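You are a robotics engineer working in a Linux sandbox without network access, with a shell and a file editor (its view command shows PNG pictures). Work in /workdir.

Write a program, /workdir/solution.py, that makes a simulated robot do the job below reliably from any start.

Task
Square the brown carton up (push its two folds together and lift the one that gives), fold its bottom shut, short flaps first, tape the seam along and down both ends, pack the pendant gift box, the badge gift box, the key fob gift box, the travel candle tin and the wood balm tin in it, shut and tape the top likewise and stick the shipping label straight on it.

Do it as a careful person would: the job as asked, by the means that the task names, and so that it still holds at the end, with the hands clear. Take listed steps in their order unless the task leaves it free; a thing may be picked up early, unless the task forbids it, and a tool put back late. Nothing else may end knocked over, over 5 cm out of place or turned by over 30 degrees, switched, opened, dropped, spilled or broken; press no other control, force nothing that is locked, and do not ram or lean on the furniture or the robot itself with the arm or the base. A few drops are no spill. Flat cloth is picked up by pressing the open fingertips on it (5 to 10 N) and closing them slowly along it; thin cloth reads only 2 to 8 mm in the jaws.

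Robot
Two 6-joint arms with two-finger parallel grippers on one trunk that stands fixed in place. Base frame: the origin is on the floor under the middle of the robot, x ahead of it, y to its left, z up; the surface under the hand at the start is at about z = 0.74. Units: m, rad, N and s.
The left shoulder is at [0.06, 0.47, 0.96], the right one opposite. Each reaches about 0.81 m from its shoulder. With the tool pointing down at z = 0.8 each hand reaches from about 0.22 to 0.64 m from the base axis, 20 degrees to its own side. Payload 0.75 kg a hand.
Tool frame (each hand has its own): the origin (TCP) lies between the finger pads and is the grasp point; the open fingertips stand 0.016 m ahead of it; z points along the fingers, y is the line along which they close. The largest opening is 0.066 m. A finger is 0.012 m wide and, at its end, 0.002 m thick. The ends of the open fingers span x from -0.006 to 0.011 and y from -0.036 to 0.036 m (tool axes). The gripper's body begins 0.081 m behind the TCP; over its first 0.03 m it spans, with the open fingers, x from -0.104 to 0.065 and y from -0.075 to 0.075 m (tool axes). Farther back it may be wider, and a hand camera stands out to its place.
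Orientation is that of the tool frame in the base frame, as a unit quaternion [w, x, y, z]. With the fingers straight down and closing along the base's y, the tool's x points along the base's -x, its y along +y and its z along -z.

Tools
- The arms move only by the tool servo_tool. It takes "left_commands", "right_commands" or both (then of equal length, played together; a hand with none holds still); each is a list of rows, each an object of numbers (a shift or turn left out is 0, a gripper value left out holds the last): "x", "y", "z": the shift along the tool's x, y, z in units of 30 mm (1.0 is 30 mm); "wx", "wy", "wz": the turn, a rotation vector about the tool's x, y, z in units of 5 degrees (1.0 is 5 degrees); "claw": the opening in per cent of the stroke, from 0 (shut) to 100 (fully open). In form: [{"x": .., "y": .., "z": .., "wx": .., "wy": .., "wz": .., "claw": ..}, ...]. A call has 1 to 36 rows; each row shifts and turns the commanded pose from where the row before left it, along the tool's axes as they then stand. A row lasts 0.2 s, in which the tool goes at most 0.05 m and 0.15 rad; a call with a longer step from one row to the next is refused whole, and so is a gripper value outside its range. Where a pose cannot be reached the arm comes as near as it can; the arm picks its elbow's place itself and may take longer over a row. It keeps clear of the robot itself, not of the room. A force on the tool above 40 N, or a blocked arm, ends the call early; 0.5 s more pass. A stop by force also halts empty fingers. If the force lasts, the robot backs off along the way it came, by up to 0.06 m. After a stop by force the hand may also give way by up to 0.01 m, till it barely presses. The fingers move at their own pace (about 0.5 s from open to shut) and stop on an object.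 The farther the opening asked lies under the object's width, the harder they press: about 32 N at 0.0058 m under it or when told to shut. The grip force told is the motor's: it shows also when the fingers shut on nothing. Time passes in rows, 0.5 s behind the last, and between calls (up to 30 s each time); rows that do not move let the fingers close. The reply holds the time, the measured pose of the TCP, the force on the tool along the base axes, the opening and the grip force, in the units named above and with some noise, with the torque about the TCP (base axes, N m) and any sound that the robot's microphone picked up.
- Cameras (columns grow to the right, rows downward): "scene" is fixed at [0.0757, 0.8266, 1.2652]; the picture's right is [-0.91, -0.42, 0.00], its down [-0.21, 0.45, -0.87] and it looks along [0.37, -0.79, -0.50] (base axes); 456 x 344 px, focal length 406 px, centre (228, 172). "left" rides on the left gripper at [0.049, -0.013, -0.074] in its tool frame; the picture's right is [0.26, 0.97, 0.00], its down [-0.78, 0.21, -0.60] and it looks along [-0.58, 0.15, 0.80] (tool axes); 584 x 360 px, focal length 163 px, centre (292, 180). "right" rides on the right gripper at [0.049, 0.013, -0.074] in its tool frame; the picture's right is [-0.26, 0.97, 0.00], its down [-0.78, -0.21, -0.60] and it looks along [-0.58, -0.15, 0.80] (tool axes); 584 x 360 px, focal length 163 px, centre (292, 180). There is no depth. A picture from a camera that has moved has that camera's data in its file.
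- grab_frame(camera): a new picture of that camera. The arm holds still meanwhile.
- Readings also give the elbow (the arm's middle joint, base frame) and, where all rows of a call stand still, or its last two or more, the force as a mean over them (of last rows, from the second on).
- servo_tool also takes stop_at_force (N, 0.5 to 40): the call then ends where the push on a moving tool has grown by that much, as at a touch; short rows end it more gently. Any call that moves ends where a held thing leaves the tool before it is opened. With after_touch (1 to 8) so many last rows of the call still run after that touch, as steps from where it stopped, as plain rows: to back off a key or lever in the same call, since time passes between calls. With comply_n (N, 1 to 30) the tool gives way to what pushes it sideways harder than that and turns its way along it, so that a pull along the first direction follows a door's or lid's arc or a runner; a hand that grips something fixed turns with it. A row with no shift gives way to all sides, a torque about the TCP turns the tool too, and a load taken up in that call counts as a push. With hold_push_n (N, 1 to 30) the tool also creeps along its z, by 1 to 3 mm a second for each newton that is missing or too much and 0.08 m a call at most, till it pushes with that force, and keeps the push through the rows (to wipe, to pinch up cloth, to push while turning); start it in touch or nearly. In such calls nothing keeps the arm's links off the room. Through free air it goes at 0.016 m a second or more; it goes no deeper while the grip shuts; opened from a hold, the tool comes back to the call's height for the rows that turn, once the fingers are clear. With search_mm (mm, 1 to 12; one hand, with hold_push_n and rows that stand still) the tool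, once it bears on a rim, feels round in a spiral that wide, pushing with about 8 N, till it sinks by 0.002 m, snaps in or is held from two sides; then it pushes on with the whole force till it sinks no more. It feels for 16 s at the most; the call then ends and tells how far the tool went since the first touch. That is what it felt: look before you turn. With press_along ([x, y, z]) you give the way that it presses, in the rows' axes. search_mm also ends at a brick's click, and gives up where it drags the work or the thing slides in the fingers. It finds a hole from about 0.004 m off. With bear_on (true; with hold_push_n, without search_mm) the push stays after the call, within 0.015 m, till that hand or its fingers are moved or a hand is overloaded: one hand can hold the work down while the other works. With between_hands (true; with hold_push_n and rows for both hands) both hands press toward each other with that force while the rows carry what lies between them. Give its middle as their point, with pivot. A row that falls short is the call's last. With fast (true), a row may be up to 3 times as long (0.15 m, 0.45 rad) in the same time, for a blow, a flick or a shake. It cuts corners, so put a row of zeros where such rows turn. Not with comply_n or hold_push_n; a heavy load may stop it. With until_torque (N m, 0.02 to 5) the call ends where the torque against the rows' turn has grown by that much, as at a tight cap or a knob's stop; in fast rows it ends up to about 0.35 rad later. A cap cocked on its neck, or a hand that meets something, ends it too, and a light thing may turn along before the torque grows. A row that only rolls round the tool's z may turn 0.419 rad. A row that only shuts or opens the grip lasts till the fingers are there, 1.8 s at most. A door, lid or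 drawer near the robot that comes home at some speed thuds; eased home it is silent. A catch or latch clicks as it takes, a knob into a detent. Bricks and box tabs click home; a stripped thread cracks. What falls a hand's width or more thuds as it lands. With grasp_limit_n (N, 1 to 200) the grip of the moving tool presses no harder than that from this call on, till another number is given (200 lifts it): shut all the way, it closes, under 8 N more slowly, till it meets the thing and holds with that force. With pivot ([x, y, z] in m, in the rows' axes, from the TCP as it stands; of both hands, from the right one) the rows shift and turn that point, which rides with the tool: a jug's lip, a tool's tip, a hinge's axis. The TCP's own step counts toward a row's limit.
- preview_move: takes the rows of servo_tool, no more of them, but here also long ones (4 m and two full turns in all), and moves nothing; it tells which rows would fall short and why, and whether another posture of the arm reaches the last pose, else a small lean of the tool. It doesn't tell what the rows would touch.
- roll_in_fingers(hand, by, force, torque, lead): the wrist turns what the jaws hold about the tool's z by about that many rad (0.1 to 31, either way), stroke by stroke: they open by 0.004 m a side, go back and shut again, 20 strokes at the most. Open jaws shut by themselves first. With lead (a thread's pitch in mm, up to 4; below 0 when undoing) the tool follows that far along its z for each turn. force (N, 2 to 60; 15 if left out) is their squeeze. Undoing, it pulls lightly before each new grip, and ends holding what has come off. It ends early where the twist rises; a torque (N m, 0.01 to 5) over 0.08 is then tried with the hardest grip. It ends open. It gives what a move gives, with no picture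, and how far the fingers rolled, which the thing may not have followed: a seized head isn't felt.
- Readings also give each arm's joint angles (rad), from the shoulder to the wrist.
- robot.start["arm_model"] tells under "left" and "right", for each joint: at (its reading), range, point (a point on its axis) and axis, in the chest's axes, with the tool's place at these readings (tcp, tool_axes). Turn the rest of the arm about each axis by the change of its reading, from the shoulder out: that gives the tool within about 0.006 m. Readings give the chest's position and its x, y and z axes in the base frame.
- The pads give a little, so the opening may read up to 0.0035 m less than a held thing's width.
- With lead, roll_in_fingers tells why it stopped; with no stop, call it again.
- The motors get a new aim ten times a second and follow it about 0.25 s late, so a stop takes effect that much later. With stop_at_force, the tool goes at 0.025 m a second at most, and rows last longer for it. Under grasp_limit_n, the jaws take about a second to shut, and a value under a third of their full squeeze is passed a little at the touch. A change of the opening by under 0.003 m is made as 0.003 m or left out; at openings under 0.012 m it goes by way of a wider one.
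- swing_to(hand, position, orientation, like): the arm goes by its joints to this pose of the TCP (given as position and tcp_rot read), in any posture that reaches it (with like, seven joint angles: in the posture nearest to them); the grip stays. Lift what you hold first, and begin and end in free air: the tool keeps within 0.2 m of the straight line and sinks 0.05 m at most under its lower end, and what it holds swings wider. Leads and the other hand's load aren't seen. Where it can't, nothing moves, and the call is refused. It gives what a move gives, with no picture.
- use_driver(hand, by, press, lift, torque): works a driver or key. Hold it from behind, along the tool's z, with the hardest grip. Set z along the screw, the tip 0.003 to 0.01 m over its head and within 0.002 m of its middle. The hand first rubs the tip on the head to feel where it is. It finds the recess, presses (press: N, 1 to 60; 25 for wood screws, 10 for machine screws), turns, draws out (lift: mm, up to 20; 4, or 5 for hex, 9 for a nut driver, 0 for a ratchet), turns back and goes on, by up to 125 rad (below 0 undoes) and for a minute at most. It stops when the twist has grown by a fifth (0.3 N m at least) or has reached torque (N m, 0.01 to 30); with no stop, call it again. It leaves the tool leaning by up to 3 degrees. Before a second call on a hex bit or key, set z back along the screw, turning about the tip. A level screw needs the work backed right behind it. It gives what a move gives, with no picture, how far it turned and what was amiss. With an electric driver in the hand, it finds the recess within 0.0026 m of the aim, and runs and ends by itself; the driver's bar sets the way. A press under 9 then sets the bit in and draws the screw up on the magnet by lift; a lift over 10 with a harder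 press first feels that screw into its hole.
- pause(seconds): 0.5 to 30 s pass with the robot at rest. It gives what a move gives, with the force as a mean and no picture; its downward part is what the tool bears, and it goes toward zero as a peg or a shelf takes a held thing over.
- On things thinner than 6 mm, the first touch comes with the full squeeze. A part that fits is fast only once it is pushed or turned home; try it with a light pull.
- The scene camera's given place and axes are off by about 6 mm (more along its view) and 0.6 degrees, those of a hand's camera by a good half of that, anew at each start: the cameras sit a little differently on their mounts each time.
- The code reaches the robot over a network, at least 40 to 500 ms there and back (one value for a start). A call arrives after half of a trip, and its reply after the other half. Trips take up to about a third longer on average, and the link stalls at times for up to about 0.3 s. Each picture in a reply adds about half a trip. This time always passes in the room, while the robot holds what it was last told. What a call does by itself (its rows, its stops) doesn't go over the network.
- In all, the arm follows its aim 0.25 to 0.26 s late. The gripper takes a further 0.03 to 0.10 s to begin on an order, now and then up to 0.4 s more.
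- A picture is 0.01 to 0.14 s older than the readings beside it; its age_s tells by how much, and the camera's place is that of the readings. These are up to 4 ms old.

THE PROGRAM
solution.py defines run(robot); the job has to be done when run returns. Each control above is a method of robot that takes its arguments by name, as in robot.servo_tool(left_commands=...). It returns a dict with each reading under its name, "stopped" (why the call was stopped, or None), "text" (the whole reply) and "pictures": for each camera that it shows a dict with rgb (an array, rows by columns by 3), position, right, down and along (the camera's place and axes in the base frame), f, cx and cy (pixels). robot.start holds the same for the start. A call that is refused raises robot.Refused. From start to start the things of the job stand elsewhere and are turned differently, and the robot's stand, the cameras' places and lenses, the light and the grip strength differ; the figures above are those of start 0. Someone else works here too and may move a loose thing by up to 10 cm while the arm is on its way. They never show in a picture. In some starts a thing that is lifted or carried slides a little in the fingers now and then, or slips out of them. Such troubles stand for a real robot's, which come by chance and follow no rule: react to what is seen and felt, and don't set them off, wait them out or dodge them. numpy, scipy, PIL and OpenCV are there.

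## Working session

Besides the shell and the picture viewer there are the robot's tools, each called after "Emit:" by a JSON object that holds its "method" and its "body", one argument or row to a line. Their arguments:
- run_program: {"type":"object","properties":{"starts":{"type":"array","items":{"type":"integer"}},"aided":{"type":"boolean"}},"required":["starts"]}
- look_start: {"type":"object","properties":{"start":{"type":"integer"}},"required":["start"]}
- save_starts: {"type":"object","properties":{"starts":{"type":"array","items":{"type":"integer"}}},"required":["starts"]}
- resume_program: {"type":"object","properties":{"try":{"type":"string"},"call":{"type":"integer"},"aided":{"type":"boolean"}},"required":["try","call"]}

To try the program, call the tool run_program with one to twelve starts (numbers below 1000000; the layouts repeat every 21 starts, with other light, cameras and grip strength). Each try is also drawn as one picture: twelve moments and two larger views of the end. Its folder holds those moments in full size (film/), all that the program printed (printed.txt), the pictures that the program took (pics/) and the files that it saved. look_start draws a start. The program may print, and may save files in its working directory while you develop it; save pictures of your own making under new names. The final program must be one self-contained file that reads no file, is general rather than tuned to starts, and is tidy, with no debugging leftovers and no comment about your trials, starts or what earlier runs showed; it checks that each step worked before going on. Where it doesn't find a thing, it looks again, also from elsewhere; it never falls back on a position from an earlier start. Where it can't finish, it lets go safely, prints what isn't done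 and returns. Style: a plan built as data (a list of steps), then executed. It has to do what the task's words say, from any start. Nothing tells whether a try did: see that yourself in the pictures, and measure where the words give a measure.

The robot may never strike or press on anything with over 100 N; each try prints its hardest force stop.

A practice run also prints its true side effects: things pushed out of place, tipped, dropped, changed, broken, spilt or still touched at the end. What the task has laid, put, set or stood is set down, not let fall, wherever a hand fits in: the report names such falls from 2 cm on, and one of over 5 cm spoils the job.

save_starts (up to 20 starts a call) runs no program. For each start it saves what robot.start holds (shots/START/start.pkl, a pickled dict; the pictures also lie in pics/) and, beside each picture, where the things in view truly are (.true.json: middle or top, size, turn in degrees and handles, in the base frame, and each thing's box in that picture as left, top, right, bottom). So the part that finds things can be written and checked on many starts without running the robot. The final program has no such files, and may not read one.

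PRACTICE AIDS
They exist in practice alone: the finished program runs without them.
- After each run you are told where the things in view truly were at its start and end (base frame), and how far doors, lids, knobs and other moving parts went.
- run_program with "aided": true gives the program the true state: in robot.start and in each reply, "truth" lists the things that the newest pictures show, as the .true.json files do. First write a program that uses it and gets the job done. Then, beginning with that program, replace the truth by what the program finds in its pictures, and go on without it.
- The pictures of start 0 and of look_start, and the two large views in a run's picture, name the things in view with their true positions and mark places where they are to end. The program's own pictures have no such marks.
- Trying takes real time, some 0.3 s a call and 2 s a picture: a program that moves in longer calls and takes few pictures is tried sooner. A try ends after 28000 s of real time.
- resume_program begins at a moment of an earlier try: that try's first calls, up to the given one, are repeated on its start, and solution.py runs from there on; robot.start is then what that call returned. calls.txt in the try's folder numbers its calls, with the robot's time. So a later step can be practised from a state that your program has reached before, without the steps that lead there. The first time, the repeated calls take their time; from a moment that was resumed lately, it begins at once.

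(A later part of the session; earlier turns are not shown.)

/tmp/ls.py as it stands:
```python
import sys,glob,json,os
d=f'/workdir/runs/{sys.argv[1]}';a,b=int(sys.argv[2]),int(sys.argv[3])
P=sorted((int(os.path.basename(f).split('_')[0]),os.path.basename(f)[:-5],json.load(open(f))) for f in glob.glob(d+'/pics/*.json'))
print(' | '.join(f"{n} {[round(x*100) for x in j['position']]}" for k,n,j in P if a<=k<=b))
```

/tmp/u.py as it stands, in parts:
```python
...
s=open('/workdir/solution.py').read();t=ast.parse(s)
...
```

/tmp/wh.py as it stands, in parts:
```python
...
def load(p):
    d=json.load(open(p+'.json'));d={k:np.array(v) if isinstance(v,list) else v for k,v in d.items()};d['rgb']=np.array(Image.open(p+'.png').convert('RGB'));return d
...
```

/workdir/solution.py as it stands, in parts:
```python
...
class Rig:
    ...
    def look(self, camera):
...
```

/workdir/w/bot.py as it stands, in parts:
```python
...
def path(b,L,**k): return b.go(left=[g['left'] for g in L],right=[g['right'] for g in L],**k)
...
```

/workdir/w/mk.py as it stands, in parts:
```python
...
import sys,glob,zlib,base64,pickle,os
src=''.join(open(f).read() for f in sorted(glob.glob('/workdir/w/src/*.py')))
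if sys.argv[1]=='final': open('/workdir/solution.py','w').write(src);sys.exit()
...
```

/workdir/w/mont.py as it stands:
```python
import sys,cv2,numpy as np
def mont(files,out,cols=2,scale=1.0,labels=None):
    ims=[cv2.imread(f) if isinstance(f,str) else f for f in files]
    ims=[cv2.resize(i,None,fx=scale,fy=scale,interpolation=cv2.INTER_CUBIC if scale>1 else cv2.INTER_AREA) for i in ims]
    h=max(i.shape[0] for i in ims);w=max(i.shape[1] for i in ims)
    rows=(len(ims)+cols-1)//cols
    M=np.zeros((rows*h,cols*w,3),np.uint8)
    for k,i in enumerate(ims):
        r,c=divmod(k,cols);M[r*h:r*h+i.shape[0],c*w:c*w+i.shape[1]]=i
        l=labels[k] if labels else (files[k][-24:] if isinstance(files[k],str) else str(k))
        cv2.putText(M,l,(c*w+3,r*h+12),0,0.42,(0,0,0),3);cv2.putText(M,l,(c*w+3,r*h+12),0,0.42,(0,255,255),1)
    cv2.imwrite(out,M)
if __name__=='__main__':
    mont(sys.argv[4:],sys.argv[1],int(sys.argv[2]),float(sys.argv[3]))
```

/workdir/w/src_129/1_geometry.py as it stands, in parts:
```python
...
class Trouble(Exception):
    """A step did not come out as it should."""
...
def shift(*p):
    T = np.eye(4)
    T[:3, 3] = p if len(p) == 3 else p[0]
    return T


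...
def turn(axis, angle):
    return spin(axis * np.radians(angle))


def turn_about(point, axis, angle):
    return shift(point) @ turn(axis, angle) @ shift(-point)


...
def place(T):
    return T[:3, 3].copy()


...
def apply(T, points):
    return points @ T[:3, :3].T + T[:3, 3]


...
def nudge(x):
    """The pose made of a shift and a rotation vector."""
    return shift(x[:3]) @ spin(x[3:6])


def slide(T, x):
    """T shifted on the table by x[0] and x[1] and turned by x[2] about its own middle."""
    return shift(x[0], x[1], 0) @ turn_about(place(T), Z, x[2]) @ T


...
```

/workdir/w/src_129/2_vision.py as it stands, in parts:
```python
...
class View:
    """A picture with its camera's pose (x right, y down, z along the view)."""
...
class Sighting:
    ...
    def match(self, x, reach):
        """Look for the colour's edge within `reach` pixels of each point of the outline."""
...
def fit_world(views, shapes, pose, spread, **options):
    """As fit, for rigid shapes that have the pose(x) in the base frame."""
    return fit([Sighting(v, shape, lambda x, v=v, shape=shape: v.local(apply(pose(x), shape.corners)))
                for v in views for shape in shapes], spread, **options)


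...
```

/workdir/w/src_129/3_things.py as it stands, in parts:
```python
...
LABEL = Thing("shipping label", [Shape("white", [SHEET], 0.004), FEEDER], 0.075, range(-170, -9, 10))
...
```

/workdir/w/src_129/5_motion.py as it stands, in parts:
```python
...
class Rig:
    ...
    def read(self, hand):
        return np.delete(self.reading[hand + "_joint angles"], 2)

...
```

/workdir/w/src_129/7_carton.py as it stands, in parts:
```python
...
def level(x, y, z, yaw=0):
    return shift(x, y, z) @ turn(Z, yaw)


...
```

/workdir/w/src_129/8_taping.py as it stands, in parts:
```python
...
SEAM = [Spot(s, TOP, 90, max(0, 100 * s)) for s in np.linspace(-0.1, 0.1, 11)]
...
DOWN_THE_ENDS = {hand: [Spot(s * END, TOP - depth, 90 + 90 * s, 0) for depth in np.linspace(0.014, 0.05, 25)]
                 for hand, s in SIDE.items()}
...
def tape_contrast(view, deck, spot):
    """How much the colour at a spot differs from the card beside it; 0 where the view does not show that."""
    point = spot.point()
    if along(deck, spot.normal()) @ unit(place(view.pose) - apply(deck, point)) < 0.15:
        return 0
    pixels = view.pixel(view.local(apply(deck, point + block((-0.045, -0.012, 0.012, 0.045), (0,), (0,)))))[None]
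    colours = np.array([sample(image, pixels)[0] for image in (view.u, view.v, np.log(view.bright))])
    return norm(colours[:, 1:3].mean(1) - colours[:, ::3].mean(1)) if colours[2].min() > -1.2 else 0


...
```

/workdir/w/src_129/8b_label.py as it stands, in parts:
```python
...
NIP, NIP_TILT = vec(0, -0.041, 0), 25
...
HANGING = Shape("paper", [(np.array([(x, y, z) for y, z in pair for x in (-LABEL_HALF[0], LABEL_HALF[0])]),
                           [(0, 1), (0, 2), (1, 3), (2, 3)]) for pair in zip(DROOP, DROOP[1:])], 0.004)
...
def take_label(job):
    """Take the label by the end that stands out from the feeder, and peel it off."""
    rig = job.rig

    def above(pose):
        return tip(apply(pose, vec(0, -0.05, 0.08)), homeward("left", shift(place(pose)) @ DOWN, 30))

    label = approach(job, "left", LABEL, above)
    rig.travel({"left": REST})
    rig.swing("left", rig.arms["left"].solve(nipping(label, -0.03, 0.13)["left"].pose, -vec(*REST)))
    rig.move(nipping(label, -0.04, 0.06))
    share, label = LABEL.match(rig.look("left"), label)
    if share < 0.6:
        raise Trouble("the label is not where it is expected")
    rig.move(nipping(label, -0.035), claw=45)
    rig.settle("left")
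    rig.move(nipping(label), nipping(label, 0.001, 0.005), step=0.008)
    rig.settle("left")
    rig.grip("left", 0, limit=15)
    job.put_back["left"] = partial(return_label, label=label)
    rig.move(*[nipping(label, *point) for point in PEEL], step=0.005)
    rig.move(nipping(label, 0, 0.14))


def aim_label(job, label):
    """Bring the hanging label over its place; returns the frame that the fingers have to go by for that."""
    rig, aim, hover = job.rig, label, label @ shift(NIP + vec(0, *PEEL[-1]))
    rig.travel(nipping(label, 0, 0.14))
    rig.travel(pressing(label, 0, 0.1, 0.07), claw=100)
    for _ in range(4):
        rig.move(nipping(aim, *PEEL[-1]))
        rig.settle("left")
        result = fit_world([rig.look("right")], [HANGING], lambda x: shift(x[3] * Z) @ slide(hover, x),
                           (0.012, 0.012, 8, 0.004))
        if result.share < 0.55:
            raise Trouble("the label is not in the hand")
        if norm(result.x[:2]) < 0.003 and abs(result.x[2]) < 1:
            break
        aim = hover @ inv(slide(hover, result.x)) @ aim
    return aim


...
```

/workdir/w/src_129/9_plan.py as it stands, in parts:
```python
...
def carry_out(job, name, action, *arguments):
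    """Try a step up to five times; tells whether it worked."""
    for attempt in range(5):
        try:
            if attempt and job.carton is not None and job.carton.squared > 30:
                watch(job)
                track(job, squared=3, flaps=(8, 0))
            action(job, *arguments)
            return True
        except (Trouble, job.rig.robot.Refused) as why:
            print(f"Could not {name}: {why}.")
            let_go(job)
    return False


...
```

```bash
cd /workdir; cat > /tmp/lab.py <<'EOF'
exec(open('/workdir/w/lib.py').read())
import json
from multiprocessing import Pool
def pic(f):
    j=json.load(open(f[:-4]+'.json'));j['rgb']=cv2.imread(f)[...,::-1].copy();return j
TR={0:(.559,.384,-76),1:(.516,.389,-98),2:(.675,.254,-87),3:(.555,.34,-60),4:(.54,.34,-90)}
def one(d):
    st=int(d.split('start')[-1]);x,y,a=TR[min(st%21,4)]
    P=sorted((int(os.path.basename(f).split('_')[0]),json.load(open(f)),f[:-5]+'.png') for f in glob.glob(d+'/pics/*left.json'))
    L=level(x,y,.815,a) if 0 else shift(x,y,.815)@turn(Z,a)
    out=[]
    for n,j,f in P[-8:]:
        if not(j['position'][2]<.94 and j['position'][1]>.15 and abs(j['right'][2])>.6): continue
        v=View(pic(f),View(pic(f'{d}/pics/000_left.png')).white)
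        best=None
        for g in [np.zeros(3)]+[s*.012*w for s in(1,-1) for w in(X,Y,Z)]:
            r=fit_world([v],LABEL.shapes,lambda x:shift(g)@L@nudge(x),(.015,.015,.015,.05,.05,.05),reaches=(24,16,12,8,6,4,4))
            if best is None or r.hits>best[0].hits: best=(r,shift(g)@L@nudge(r.x))
        r,T=best
        sh=[fit_world([v],[s],lambda x:slide(T,x),(1e-5,1e-5,1e-3),reaches=(4,)) for s in LABEL.shapes]
        dz=[LABEL.match(v,shift(0,0,z)@T)[0] for z in(-.006,-.003,0,.003,.006)]
        out.append(f'{st} {n} {r.share:.2f} w{sh[0].share:.2f} s{sh[1].share:.2f} '+' '.join('%.2f'%z for z in dz))
    return out
dirs=sorted(sum([glob.glob(f'/workdir/runs/{r}_*') for r in sys.argv[1:]],[]),key=lambda d:int(d.split('start')[-1]))
R=sum(Pool(6).map(one,dirs),[]);R.sort(key=lambda s:float(s.split()[2]))
print('\n'.join(R[:14]));print(len(R),'median',R[len(R)//2])
EOF
OMP_NUM_THREADS=1 python3 /tmp/lab.py 110 112 116 120 129
```

```text
79 700 0.57 w0.61 s0.55 0.41 0.50 0.71 0.69 0.59
253 922 0.82 w0.98 s0.49 0.71 0.87 0.82 0.76 0.38
213 803 0.83 w1.00 s0.45 0.62 0.91 0.83 0.75 0.35
153 718 0.84 w0.98 s0.53 0.67 0.91 0.86 0.79 0.41
253 943 0.84 w0.99 s0.51 0.72 0.90 0.83 0.76 0.38
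106 707 0.87 w0.98 s0.64 0.68 0.91 0.86 0.81 0.41
264 752 0.87 w1.00 s0.60 0.65 0.94 0.86 0.79 0.41
117 761 0.89 w1.00 s0.64 0.62 0.88 0.87 0.80 0.40
243 806 0.89 w0.98 s0.70 0.67 0.96 0.88 0.81 0.44
87 738 0.90 w1.00 s0.70 0.67 0.94 0.90 0.76 0.38
66 711 0.91 w1.00 s0.72 0.64 0.92 0.91 0.77 0.40
148 718 0.91 w1.00 s0.73 0.70 0.96 0.91 0.81 0.46
169 721 0.91 w0.99 s0.74 0.68 0.94 0.91 0.81 0.40
212 788 0.91 w0.98 s0.80 0.55 0.88 0.91 0.80 0.49
58 median 127 719 0.94 w0.97 s0.87 0.70 0.96 0.94 0.84 0.51
```

View /workdir/runs/129_start249/film.png

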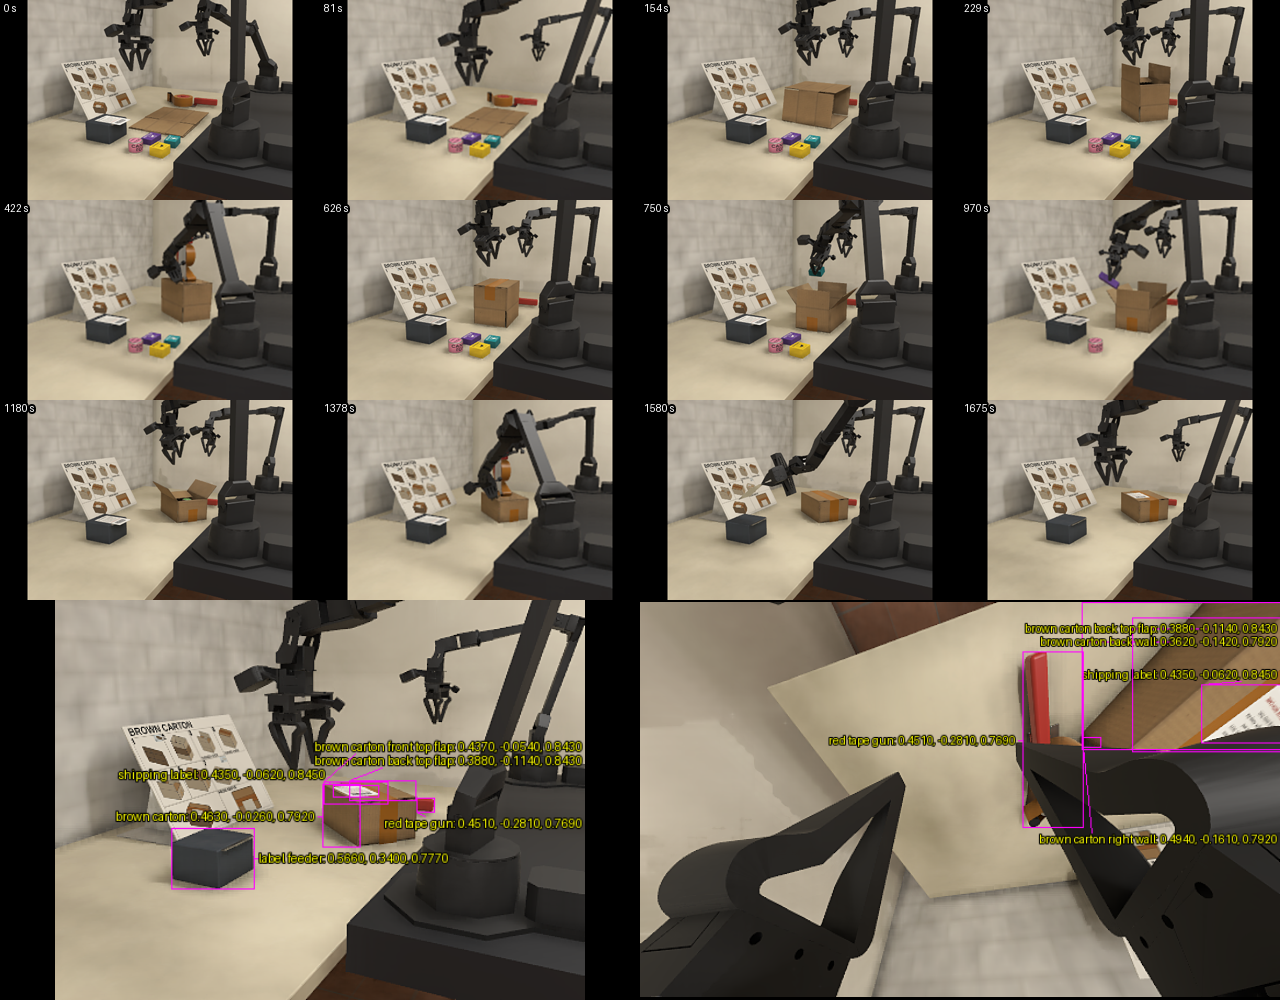

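```bash
cd /workdir; cat w/src/8a_packing.py; grep -n "def fold_short_flaps" -B2 -A50 w/src/7_carton.py
```

```text
# ---------------------------------------------------------------- packing

FLOOR, CARRY = -0.048, 0.22
# The hand in the frame of a thing's foot. It leans toward its camera, and so fits into the carton.
PINCH = shift(0.013 * Z) @ DOWN @ turn(Y, -22) @ shift(-TIP[0], 0, -0.008)
HAND_HULL = np.vstack([
    block((-0.002, 0.008), (-0.033, 0.033), (0.016,)), block((-0.007, 0.014), (-0.04, 0.04), (0,)),
    block((-0.01, 0.018), (-0.05, 0.05), (-0.02, -0.045)), block((-0.02, 0.02), (-0.078, 0.078), (-0.075,)),
    block((0.062,), (-0.03, 0, 0.03), (-0.071, -0.091)), block((0.03,), (0,), (-0.12, -0.15))])


def best_pinch(job, hand, thing, pose):
    """The frame of the thing's foot, turned so that hand and arm have the most room."""
    others = [other.outline(job.places[other.name]) for other in THINGS
              if other is not thing and job.places.get(other.name) is not None]
    others = np.vstack(others + [CARTON.points(job.carton.corners())])

    def room(foot):
        try:
            joints = [job.rig.arms[hand].solve(shift(0, 0, lift) @ foot @ PINCH, REST) for lift in (0, 0.08)]
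        except Trouble:
            return -1
        gap = norm(apply(foot @ PINCH, HAND_HULL)[:, None] - others, axis=2).min()
        ease = min(min(q[4] / 0.4, (q[2] - 0.6) / 0.4, (2.9 - abs(q[5])) / 0.4) for q in joints)
        return min(gap / 0.025, ease, 1) - 0.03 * abs(joints[0][5])

    return max((pose @ shift(0, 0, -thing.height) @ turn(Z, yaw) for yaw in range(0, 360, thing.symmetry)), key=room)


def holds(rig, hand, thing):
    return abs(rig.gap(hand) - thing.width + 0.001) < 0.005


def set_back(job, hand, thing, grip):
    rig = job.rig
    if holds(rig, hand, thing):
        rig.nudge(**{hand: Z * max(0, 0.97 - place(rig.goal(hand).pose)[2])})
        carry(rig, hand, shift(CARRY * Z) @ grip)
        rig.move({hand: Goal(grip)}, step=0.012)


def carry(rig, hand, pose):
    """Turn the wrist first and travel then, so that the hand keeps its height."""
    q = rig.arms[hand].solve(pose)
    rig.travel({hand: np.r_[rig.arms[hand].q[:5], q[5]]}, {hand: q})


def pick(job, thing):
    """Take a thing from the table; returns the hand that has it."""
    rig = job.rig
    hand = "left" if locate(job, thing)[1, 3] > 0 else "right"
    pose = approach(job, hand, thing, lambda pose: Goal(shift(0.08 * Z) @ best_pinch(job, hand, thing, pose) @ PINCH))
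    grip = best_pinch(job, hand, thing, pose) @ PINCH
    rig.travel({hand: Goal(shift(0.045 * Z) @ grip)}, claw=min(100, (thing.width + 0.014) / 0.00066))
    rig.settle(hand)
    share, seen = thing.match(rig.look(hand), pose)
    if share < 0.4 or apart(seen, pose)[0] > 0.008:
        raise Trouble(f"the {thing.name} has been moved")
    rig.move({hand: Goal(grip)}, step=0.01)
    if rig.miss(hand)[2] > 0.009:
        raise Trouble(f"a finger has come down on the {thing.name}")
    rig.settle(hand)
    rig.grip(hand, 0, limit=10)
    if not holds(rig, hand, thing):
        raise Trouble(f"the hand has missed the {thing.name}")
    job.put_back[hand] = partial(set_back, hand=hand, thing=thing, grip=grip)
    rig.move({hand: Goal(shift(0.03 * Z) @ grip)}, step=0.008)
    rig.move({hand: Goal(shift(CARRY * Z) @ grip)})
    return hand


def pack(job, thing, berth):
    """Set a thing down with its foot at `berth` in the carton's level frame."""
    rig = job.rig
    hand = pick(job, thing)

    def at_height(z, lean=0):
        pose = job.carton.deck() @ berth @ PINCH
        pose = shift(0, 0, z - pose[2, 3]) @ pose
        return {hand: Goal(turn_about(place(pose), X, -SIDE[hand] * lean) @ pose)}

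    carry(rig, hand, at_height(0.985, 25)[hand].pose)
    if not holds(rig, hand, thing):
        raise Trouble(f"the {thing.name} has slipped from the hand")
    track(job)
    foot = job.carton.deck() @ berth
    goal = foot @ PINCH
    rig.move(at_height(0.97, 20), at_height(0.885))
    rig.settle(hand)
    rig.move({hand: Goal(shift(0.012 * Z) @ goal)}, step=0.012)
    rig.settle(hand)
    rig.move({hand: Goal(shift(-0.002 * Z) @ goal)}, step=0.004)
    rig.grip(hand, min(100, (thing.width + 0.01) / 0.00066))
    job.put_back.clear()
    job.places[thing.name] = None
    rig.move(at_height(0.885), step=0.012)
    packed = thing.shows(rig.look(hand), foot @ shift(0, 0, thing.height))
    rig.move(at_height(0.985, 25))
    rig.travel({hand: REST}, claw=100)
    if not packed:
        raise Trouble(f"the {thing.name} is not in its place in the carton")
77-
78-
79:def fold_short_flaps(job, to):
80-    """Push both short flaps in and crease them in the jaws, so that they stay in.
81-
82-    The push begins briskly, since the open tube shears under a slow one. While the hands hold
83-    the end walls they take the carton to `to`.
84-    """
85-    rig, deck = job.rig, job.carton.deck()
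86-
87-    def pushing(angle, radius, tilt, gap=0.003):
88-        inward, height = radius * sin(angle) - gap * cos(angle), radius * cos(angle) + gap * sin(angle)
89-        return both(lambda s: tip(vec(0, s * (LENGTH / 2 - inward), SHORT_RIM + height), leaning(s, tilt)).moved(deck))
90-
91-    def astride(inward, height, tilt, frame=deck):
92-        return both(lambda s: tip(vec(0, s * (LENGTH / 2 - inward), SHORT_RIM + height), leaning(s, tilt)).moved(frame))
93-
94-    rig.travel(pushing(-20, 0.1, 45), claw=0)
95-    rig.move(pushing(-15, 0.06, 50))
96-    rig.move(pushing(25, 0.06, 47), pushing(55, 0.057, 41), step=0.044, swivel=0.13)
97-    rig.move(*[pushing(a, 0.055, 55 - 0.3 * a) for a in range(60, 91, 10)],
98-             *[pushing(a, 0.05, 28 - (a - 90) / 4) for a in range(100, 131, 10)], step=0.012)
99-    rig.move(*[pushing(a, 0.05, 22) for a in range(120, 50, -15)], astride(0.016, 0.045, 8))
100-    rig.move(astride(0.016, 0.03, 8), claw=85)
101-    rig.move(astride(0.016, -0.042, 8), step=0.01)
102-    rig.move(astride(0.008, -0.042, 5), claw=40)
103-    rig.move(astride(0.004, -0.042, 2), claw=10)
104-    rig.hold(*HANDS)
105-    if min(rig.reading[hand + "_grip_force"] for hand in HANDS) < 4:
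106-        raise Trouble("a short flap is not in the jaws")
107-    rig.move(astride(0.005, -0.042, 6), claw=22)
108-    rig.move(*[astride(0.005, -0.042 + 0.012 * sin(180 * t) ** 0.5, 6, blend(deck, to, t))
109-               for t in np.linspace(0.05, 0.95, 10)], astride(0.005, -0.042, 6, to), step=0.015)
110-    rig.move(astride(0.016, -0.035, 10, to), claw=85)
111-    rig.move(astride(0.016, 0.03, 22, to), step=0.015)
112-    poses = {hand: rig.goal(hand).pose for hand in HANDS}
113-    rig.move({hand: tip(apply(pose, TIP) + Z * 0.075, homeward(hand, pose, 40)) for hand, pose in poses.items()})
114-    job.carton = replace(job.carton.folded(SHORT, 98), pose=to @ inv(deck) @ job.carton.pose)
115-    watch(job)
116-    track(job, squared=3)
117-
118-
119-def on_long_flap(side, angle, radius, gap):
120-    """A point off the outer face of the far (1) or near (-1) long flap."""
121-    inward, height = radius * sin(angle) - gap * cos(angle), radius * cos(angle) + gap * sin(angle)
122-    return vec(side * (WIDTH / 2 + 0.001 - inward), 0, LONG_RIM + height)
123-
124-
125-def fold_long_flaps(job, to):
126-    """Fold the long flaps one after the other, and slide the carton to `to` while both are down.
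127-
128-    A push on one flap would shove the light carton away: so the other finger takes it up, first
129-    low on its own flap and then by holding the folded flap down. The flaps spring back half way.
```

```bash
cd /workdir; d=runs/129_start249; awk '{print}' $d/calls.txt | sed -n '1,3p'; grep -n "" $d/calls.txt | awk -F: '$1>395 && $1<520' | cut -d: -f2- | cut -c1-70 | tr '\n' '|' | cut -c1-5000; echo; python3 /tmp/ls.py 129_start249 420 560
```

```text
1 2.7 s swing_to
2 4.3 s swing_to
3 4.8 s grab_frame
396 692.0 s servo_tool|397 697.4 s servo_tool|398 697.8 s grab_frame|399 698.4 s grab_frame|400 699.1 s grab_frame|401 703.6 s servo_tool|402 705.1 s servo_tool|403 706.2 s servo_tool|404 707.3 s servo_tool|405 708.5 s servo_tool|406 712.4 s servo_tool|407 715.6 s servo_tool|408 719.6 s servo_tool|409 720.1 s grab_frame|410 720.7 s grab_frame|411 721.3 s grab_frame|412 725.5 s servo_tool|413 725.8 s grab_frame|414 727.5 s servo_tool|415 728.7 s servo_tool|416 729.1 s grab_frame|417 731.3 s servo_tool|418 732.5 s servo_tool|419 733.6 s servo_tool|420 735.0 s servo_tool|421 737.0 s servo_tool|422 738.7 s servo_tool|423 741.8 s servo_tool|424 748.7 s servo_tool|425 749.1 s grab_frame|426 749.8 s grab_frame|427 750.4 s grab_frame|428 753.1 s servo_tool|429 754.5 s servo_tool|430 755.7 s servo_tool|431 756.8 s servo_tool|432 759.5 s servo_tool|433 760.8 s servo_tool|434 761.9 s servo_tool|435 763.0 s servo_tool|436 764.8 s servo_tool|437 766.1 s servo_tool|438 769.3 s servo_tool|439 769.8 s grab_frame|440 772.2 s servo_tool|441 776.0 s servo_tool|442 780.0 s servo_tool|443 780.4 s grab_frame|444 781.9 s servo_tool|445 783.1 s servo_tool|446 783.5 s grab_frame|447 785.8 s servo_tool|448 787.0 s servo_tool|449 788.1 s servo_tool|450 789.2 s servo_tool|451 791.3 s servo_tool|452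 794.7 s servo_tool|453 795.8 s swing_to|454 796.9 s swing_to|455 798.1 s servo_tool|456 801.1 s servo_tool|457 809.4 s servo_tool|458 813.1 s servo_tool|459 814.3 s swing_to|460 815.5 s servo_tool|461 816.7 s servo_tool|462 818.3 s swing_to|463 819.5 s swing_to|464 821.0 s servo_tool|465 822.1 s servo_tool|466 823.4 s servo_tool|467 826.4 s swing_to|468 829.0 s servo_tool|469 829.4 s grab_frame|470 830.0 s grab_frame|471 830.7 s grab_frame|472 835.6 s servo_tool|473 836.2 s grab_frame|474 837.8 s servo_tool|475 838.2 s grab_frame|476 840.5 s servo_tool|477 841.6 s servo_tool|478 842.8 s servo_tool|479 843.9 s servo_tool|480 845.8 s servo_tool|481 847.7 s servo_tool|482 850.5 s servo_tool|483 851.7 s swing_to|484 852.8 s swing_to|485 854.8 s servo_tool|486 863.0 s servo_tool|487 866.6 s servo_tool|488 867.8 s swing_to|489 868.9 s servo_tool|490 870.0 s servo_tool|491 871.6 s swing_to|492 872.9 s swing_to|493 874.4 s servo_tool|494 875.7 s servo_tool|495 877.2 s servo_tool|496 880.2 s swing_to|497 882.8 s servo_tool|498 883.2 s grab_frame|499 883.9 s grab_frame|500 884.5 s grab_frame|501 889.2 s servo_tool|502 889.6 s grab_frame|503 891.2 s servo_tool|504 892.3 s servo_tool|505 892.7 s grab_frame|506 895.0 s servo_tool|507 896.1 s servo_tool|508 897.4 s servo_tool|509 898.6 s servo_tool|510 900.5 s servo_tool|511 902.2 s servo_tool|512 905.3 s servo_tool|513 913.7 s servo_tool|514 917.2 s servo_tool|515 917.7 s grab_frame|516 918.4 s grab_frame|517 918.9 s grab_frame|518 921.5 s servo_tool|519 922.7 s servo_tool|

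428_left [30, 24, 112] | 429_right [30, -21, 112] | 430_scene [-6, 117, 114] | 444_left [30, 26, 112] | 445_right [31, -20, 112] | 446_scene [-6, 117, 114] | 455_left [30, 26, 112] | 456_right [30, -19, 112] | 457_scene [-6, 117, 114] | 459_left [29, 37, 89] | 462_left [29, 37, 86] | 471_left [33, 5, 104] | 472_right [30, -20, 112] | 473_scene [-6, 117, 114] | 485_left [33, 3, 94] | 489_left [32, 32, 89] | 492_left [32, 32, 86] | 516_left [30, 26, 112] | 517_right [31, -19, 112] | 518_scene [-6, 117, 114] | 520_left [32, 32, 89] | 522_left [32, 32, 86] | 546_left [30, 26, 112] | 547_right [31, -19, 112] | 548_scene [-6, 117, 114] | 550_left [32, 32, 89] | 553_left [31, 32, 86]
```

```bash
cd /workdir; d=runs/129_start249/pics; python3 w/mont.py w/a.png 3 0.8 $d/489_left.png $d/492_left.png $d/520_left.png $d/522_left.png $d/550_left.png $d/553_left.png;  grep -n "def call" -A28 w/src/5_motion.py; grep -n "def grip" -A22 w/src/5_motion.py; grep -n "def move" -A40 w/src/5_motion.py
```

```text
82:    def call(self, tool, **arguments):
83-        reply = getattr(self.robot, tool)(**arguments)
84-        self.sounds += [line for line in reply["text"].splitlines() if line.startswith("heard")]
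85-        if "left_position" in reply:
86-            self.reading = reply
87-        return reply
88-
89-    def heard(self, sound):
90-        """Whether this sound has come since it was last asked."""
91-        heard, self.sounds = any(sound in line for line in self.sounds), []
92-        return heard
93-
94-    def read(self, hand):
95-        return np.delete(self.reading[hand + "_joint angles"], 2)
96-
97-    def joints(self, hand):
98-        return self.read(hand) + self.arms[hand].offset
99-
100-    def tool(self, hand):
101-        return forward(hand, self.joints(hand))
102-
103-    def goal(self, hand):
104-        return self.arms[hand].goal
105-
106-    def gap(self, hand):
107-        return self.reading[hand + "_finger_gap"]
108-
109-    def adopt(self, calibration):
110-        self.calibration = calibration
207:    def grip(self, hand, opening, limit=200):
208-        self.hold(hand, claw=opening, grasp_limit_n=limit)
209-
210-    def miss(self, hand):
211-        """How far the point that the goal is about lies from where it should."""
212-        goal = self.goal(hand)
213-        return apply(self.tool(hand), goal.at) - apply(goal.pose, goal.at)
214-
215-    def settle(self, *hands, within=0.0012):
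216-        """Take out what friction has left, in free air."""
217-        for _ in range(3):
218-            astray = [hand for hand in hands if norm(self.miss(hand)) > within]
219-            if not astray:
220-                return
221-            for hand in astray:
222-                self.arms[hand].trim += 0.7 * (self.arms[hand].q - self.joints(hand))
223-            self.hold(*astray)
224-
225-    def nudge(self, step=0.02, claw=None, **shifts):
226-        """Shift hands from their goals, and end their push."""
227-        self.move({h: Goal(shift(d) @ self.goal(h).pose) for h, d in shifts.items()}, step=step, claw=claw)
228-
19:    def moved(self, T):
20-        return replace(self, pose=T @ self.pose, push=along(T, self.push))
21-
22-    def toward(self, other, t):
23-        pose = blend(self.pose @ shift(other.at), other.pose @ shift(other.at), t) @ shift(-other.at)
24-        return Goal(pose, (1 - t) * self.push + t * other.push, other.at)
25-
26-
27-def tip(point, way, push=0 * Z, at=TIP):
28-    """The goal that brings the fingertips (or the tool's point `at`) to a point."""
29-    return Goal(shift(point) @ attitude(way) @ shift(-at), np.array(push, float), at)
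30-
31-
32-def steps(A, B, step, swivel):
33-    """How many steps of at most this length (m) and turn (rad) lead from one pose to another."""
34-    return int(max(np.divide(apart(A, B), (step, swivel)))) + 1
35-
36-
37-class Arm:
38-    """Turns true joint angles into commands that allow for offsets, friction, sag and loads."""
39-
40-    def __init__(self, hand, read):
41-        self.hand = hand
42-        self.offset = np.zeros(6)
43-        self.weight, self.weight_at = 0, np.zeros(3)
44-        self.anchor(read)
45-
46-    def anchor(self, q):
47-        self.q = self.strained = q
48-        self.goal = Goal(forward(self.hand, q))
49-        self.sent = forward(self.hand, q - self.offset)
50-        self.slack, self.trim = np.zeros(6), np.zeros(6)
51-
52-    def solve(self, pose, near=None):
53-        q = inverse(self.hand, pose, self.q if near is None else near)
54-        read = q - self.offset
55-        if apart(forward(self.hand, q), pose)[0] > 0.004 or (read < JOINT_LOW).any() or (read > JOINT_HIGH).any():
56-            raise Trouble(f"the {self.hand} arm cannot reach {place(pose).round(2)}")
57-        return q
58-
59-    def command(self, q, goal):
--
162:    def move(self, *stages, step=0.02, swivel=0.08, **options):
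163-        """Go in straight lines through stages, each of them a goal for one hand or both."""
164-        tracks = {hand: [(self.arms[hand].q, self.goal(hand))] for hand in stages[0]}
165-        for stage in stages:
166-            n = max(steps(tracks[hand][-1][1].pose, stage[hand].pose, step, swivel) for hand in tracks)
167-            for hand, track in tracks.items():
168-                q, start = track[-1]
169-                for k in range(n):
170-                    goal = start.toward(stage[hand], (k + 1) / n)
171-                    track.append((self.arms[hand].solve(goal.pose, q), goal))
172-        self.play({hand: track[1:] for hand, track in tracks.items()}, **options)
173-
174-    def travel(self, *stages, step=0.035, swivel=0.12, **options):
175-        """Go through free air by the joints; a stage gives each hand a goal or joint angles."""
176-        tracks = {hand: [self.arms[hand].q] for hand in stages[0]}
177-        for stage in stages:
178-            ends, n = {}, 1
179-            for hand, track in tracks.items():
180-                end = stage[hand]
181-                ends[hand] = self.arms[hand].solve(end.pose, track[-1]) if isinstance(end, Goal) else np.array(end)
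182-                poses = [forward(hand, q) for q in np.linspace(track[-1], ends[hand], 11)]
183-                n = max(n, *[steps(*pair, step / 10, swivel / 10) for pair in zip(poses, poses[1:])])
184-            for hand, track in tracks.items():
185-                track += list(np.linspace(track[-1], ends[hand], n + 1)[1:])
186-        for hand in tracks:
187-            self.arms[hand].trim = np.zeros(6)
188-        self.play({h: [(q, Goal(forward(h, q))) for q in track[1:]] for h, track in tracks.items()}, **options)
189-
190-    def swing(self, hand, q):
191-        """A joint move by the robot itself: it can flip the wrist, and it sets the command anew."""
192-        arm = self.arms[hand]
193-        arm.anchor(q)
194-        arm.sent = arm.command(q, arm.goal)
195-        for _ in range(2):
196-            why = self.call("swing_to", hand=hand, position=place(arm.sent).tolist(),
197-                            orientation=np.roll(Rotation.from_matrix(arm.sent[:3, :3]).as_quat(), 1).tolist(),
198-                            like=np.insert(q - arm.offset, 2, 0).tolist())["stopped"]
199-            if not why:
200-                return
201-        arm.anchor(self.joints(hand))
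202-        raise Blocked(why)
```

View /workdir/w/a.png

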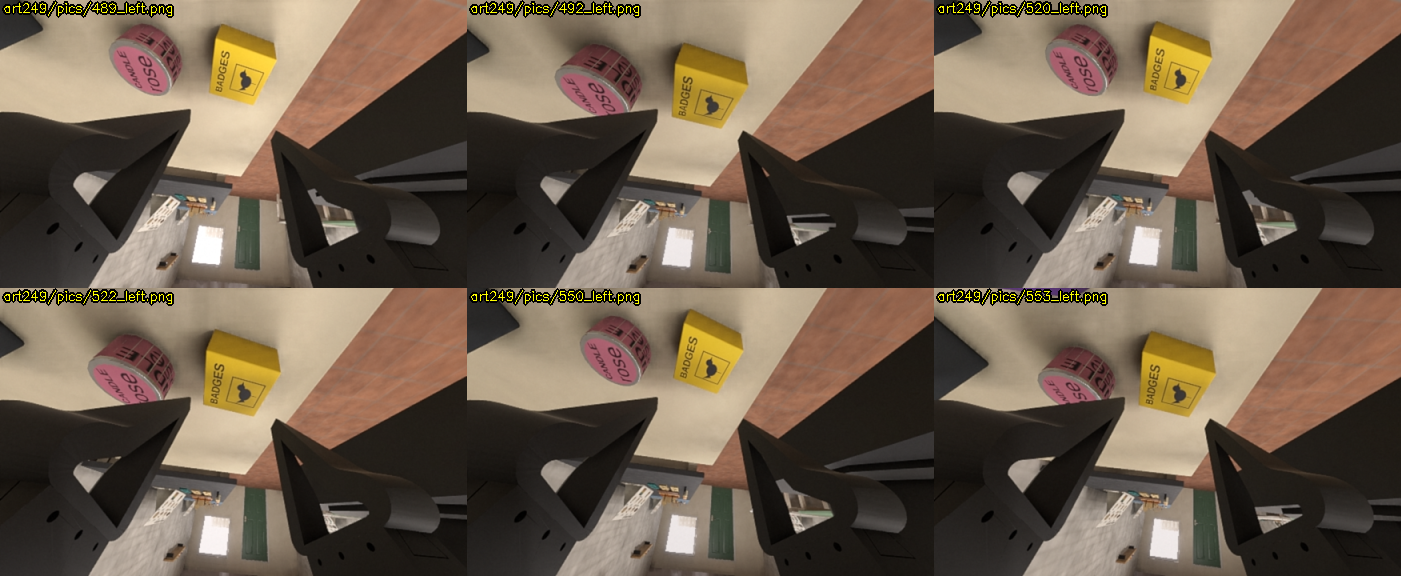

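```bash
cd /workdir; grep -n "def slide" -A4 w/src/1_geometry.py; cat > /tmp/lab2.py <<'EOF'
src=open('/tmp/lab.py').read()
src=src.replace("""        dz=[LABEL.match(v,shift(0,0,z)@T)[0] for z in(-.006,-.003,0,.003,.006)]
        out.append(f'{st} {n} {r.share:.2f} w{sh[0].share:.2f} s{sh[1].share:.2f} '+' '.join('%.2f'%z for z in dz))""",
"""        res=[]
        for z,dx,dy in((-.009,.004,0),(-.005,0,.005),(0,0,0),(.005,-.005,0),(.009,0,-.004)):
            G=shift(dx,dy,z)@T
            q=fit_world([v],LABEL.shapes,lambda x:shift(x[3]*Z)@slide(G,x),(.02,.02,10,.005),reaches=(12,12,8,6,4,4))
            E=shift(q.x[3]*Z)@slide(G,q.x);e=(apply(E,NIP)-apply(T,NIP))*1e3
            res.append((q.share,*e))
        res=np.array(res)
        out.append(f'{st} {n} {res[:,0].min():.2f} '+' '.join('%.2f'%z for z in res[:,0])+' dz '+' '.join('%.1f'%z for z in res[:,3])+' dxy %.1f'%norm(res[:,1:3],axis=1).max())""")
exec(src)
EOF
OMP_NUM_THREADS=1 python3 /tmp/lab2.py 110 112 116 120 129
```

```text
115:def slide(T, x):
116-    """T shifted on the table by x[0] and x[1] and turned by x[2] about its own middle."""
117-    return shift(x[0], x[1], 0) @ turn_about(place(T), Z, x[2]) @ T
118-
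119-
79 700 0.68 0.71 0.70 0.69 0.69 0.68 dz 0.9 1.2 1.7 2.4 2.7 dxy 5.4
213 803 0.80 0.88 0.87 0.83 0.80 0.80 dz -0.4 -0.2 -0.0 0.2 0.3 dxy 0.5
253 922 0.81 0.84 0.83 0.82 0.82 0.81 dz -0.6 -0.3 -0.1 0.3 0.5 dxy 0.6
253 943 0.81 0.85 0.83 0.83 0.83 0.81 dz -0.5 -0.3 -0.0 0.2 0.4 dxy 0.5
153 718 0.82 0.86 0.86 0.86 0.82 0.82 dz -0.4 -0.2 0.0 0.3 0.4 dxy 0.5
264 752 0.84 0.88 0.86 0.86 0.85 0.84 dz -0.2 -0.1 0.1 0.2 0.3 dxy 0.3
106 707 0.85 0.89 0.89 0.86 0.86 0.85 dz -0.3 -0.1 0.1 0.2 0.4 dxy 0.4
87 738 0.86 0.90 0.91 0.89 0.89 0.86 dz -0.5 -0.3 -0.1 0.2 0.4 dxy 0.6
117 761 0.86 0.91 0.89 0.87 0.86 0.86 dz -0.3 -0.1 0.1 0.2 0.3 dxy 0.4
169 721 0.86 0.93 0.91 0.91 0.88 0.86 dz -0.4 -0.2 -0.0 0.2 0.3 dxy 0.5
237 750 0.86 0.91 0.90 0.91 0.88 0.86 dz -0.3 -0.1 0.1 0.3 0.4 dxy 0.4
249 960 0.87 0.92 0.90 0.88 0.88 0.87 dz -0.2 -0.1 0.1 0.3 0.4 dxy 0.4
148 718 0.88 0.91 0.92 0.91 0.88 0.88 dz -0.5 -0.3 -0.0 0.2 0.3 dxy 0.5
243 806 0.88 0.89 0.89 0.88 0.88 0.88 dz -0.3 -0.1 0.0 0.2 0.3 dxy 0.5
58 median 211 729 0.92 0.97 0.98 0.96 0.94 0.92 dz -0.6 -0.3 -0.1 0.2 0.3 dxy 0.6
```

```bash
cd /workdir; python3 - <<'EOF'
import re
def sub(f,a,b):
    p='/workdir/w/src/'+f;s=open(p).read();assert s.count(a)==1,(f,a,s.count(a));open(p,'w').write(s.replace(a,b))
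sub('1_geometry.py','''    return shift(x[0], x[1], 0) @ turn_about(place(T), Z, x[2]) @ T
''','''    return shift(x[0], x[1], 0) @ turn_about(place(T), Z, x[2]) @ T


def slide_and_lift(T, x):
    return shift(x[3] * Z) @ slide(T, x)
''')
sub('8b_label.py','''    share, label = LABEL.match(rig.look("left"), label)
    if share < 0.6:
        raise Trouble("the label is not where it is expected")
''','''    result = fit_world([rig.look("left")], LABEL.shapes, partial(slide_and_lift, label), (0.02, 0.02, 10, 0.005),
                       reaches=(12, 12, 8, 6, 4, 4))
    if result.share < 0.55 or result.hits < 12:
        raise Trouble("the label is not where it is expected")
    label = slide_and_lift(label, result.x)
''')
sub('8b_label.py','''        result = fit_world([rig.look("right")], [HANGING], lambda x: shift(x[3] * Z) @ slide(hover, x),
                           (0.012, 0.012, 8, 0.004))
''','''        result = fit_world([rig.look("right")], [HANGING], partial(slide_and_lift, hover), (0.012, 0.012, 8, 0.004))
''')
sub('8_taping.py','''    return norm(colours[:, 1:3].mean(1) - colours[:, ::3].mean(1)) if colours[2].min() > -1.2 else 0
''','''    darkest = -1.2 if spot in SEAM else -1.6  # an end wall may lie in shade
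    return norm(colours[:, 1:3].mean(1) - colours[:, ::3].mean(1)) if colours[2].min() > darkest else 0
''')
sub('9_plan.py','''            print(f"Could not {name}: {why}.")''','''            print(f"Attempt {attempt + 1} to {name} ended early: {why}.")''')
EOF
python3 w/mk.py final </dev/null; python3 /tmp/u.py; awk 'length>120' solution.py | wc -l; diff w/final_129.py solution.py | grep -c '^[<>]'; cp solution.py w/final_130.py; rm -rf w/src_130; cp -r w/src w/src_130; python3 -c "
import solution as s
print(s.SEAM[3] in s.SEAM, s.DOWN_THE_ENDS['left'][0] in s.SEAM)"; rm -rf __pycache__
```

```text
unused []
spot unused locals {'score'}
undefined {'within'}
0
18
True False
```

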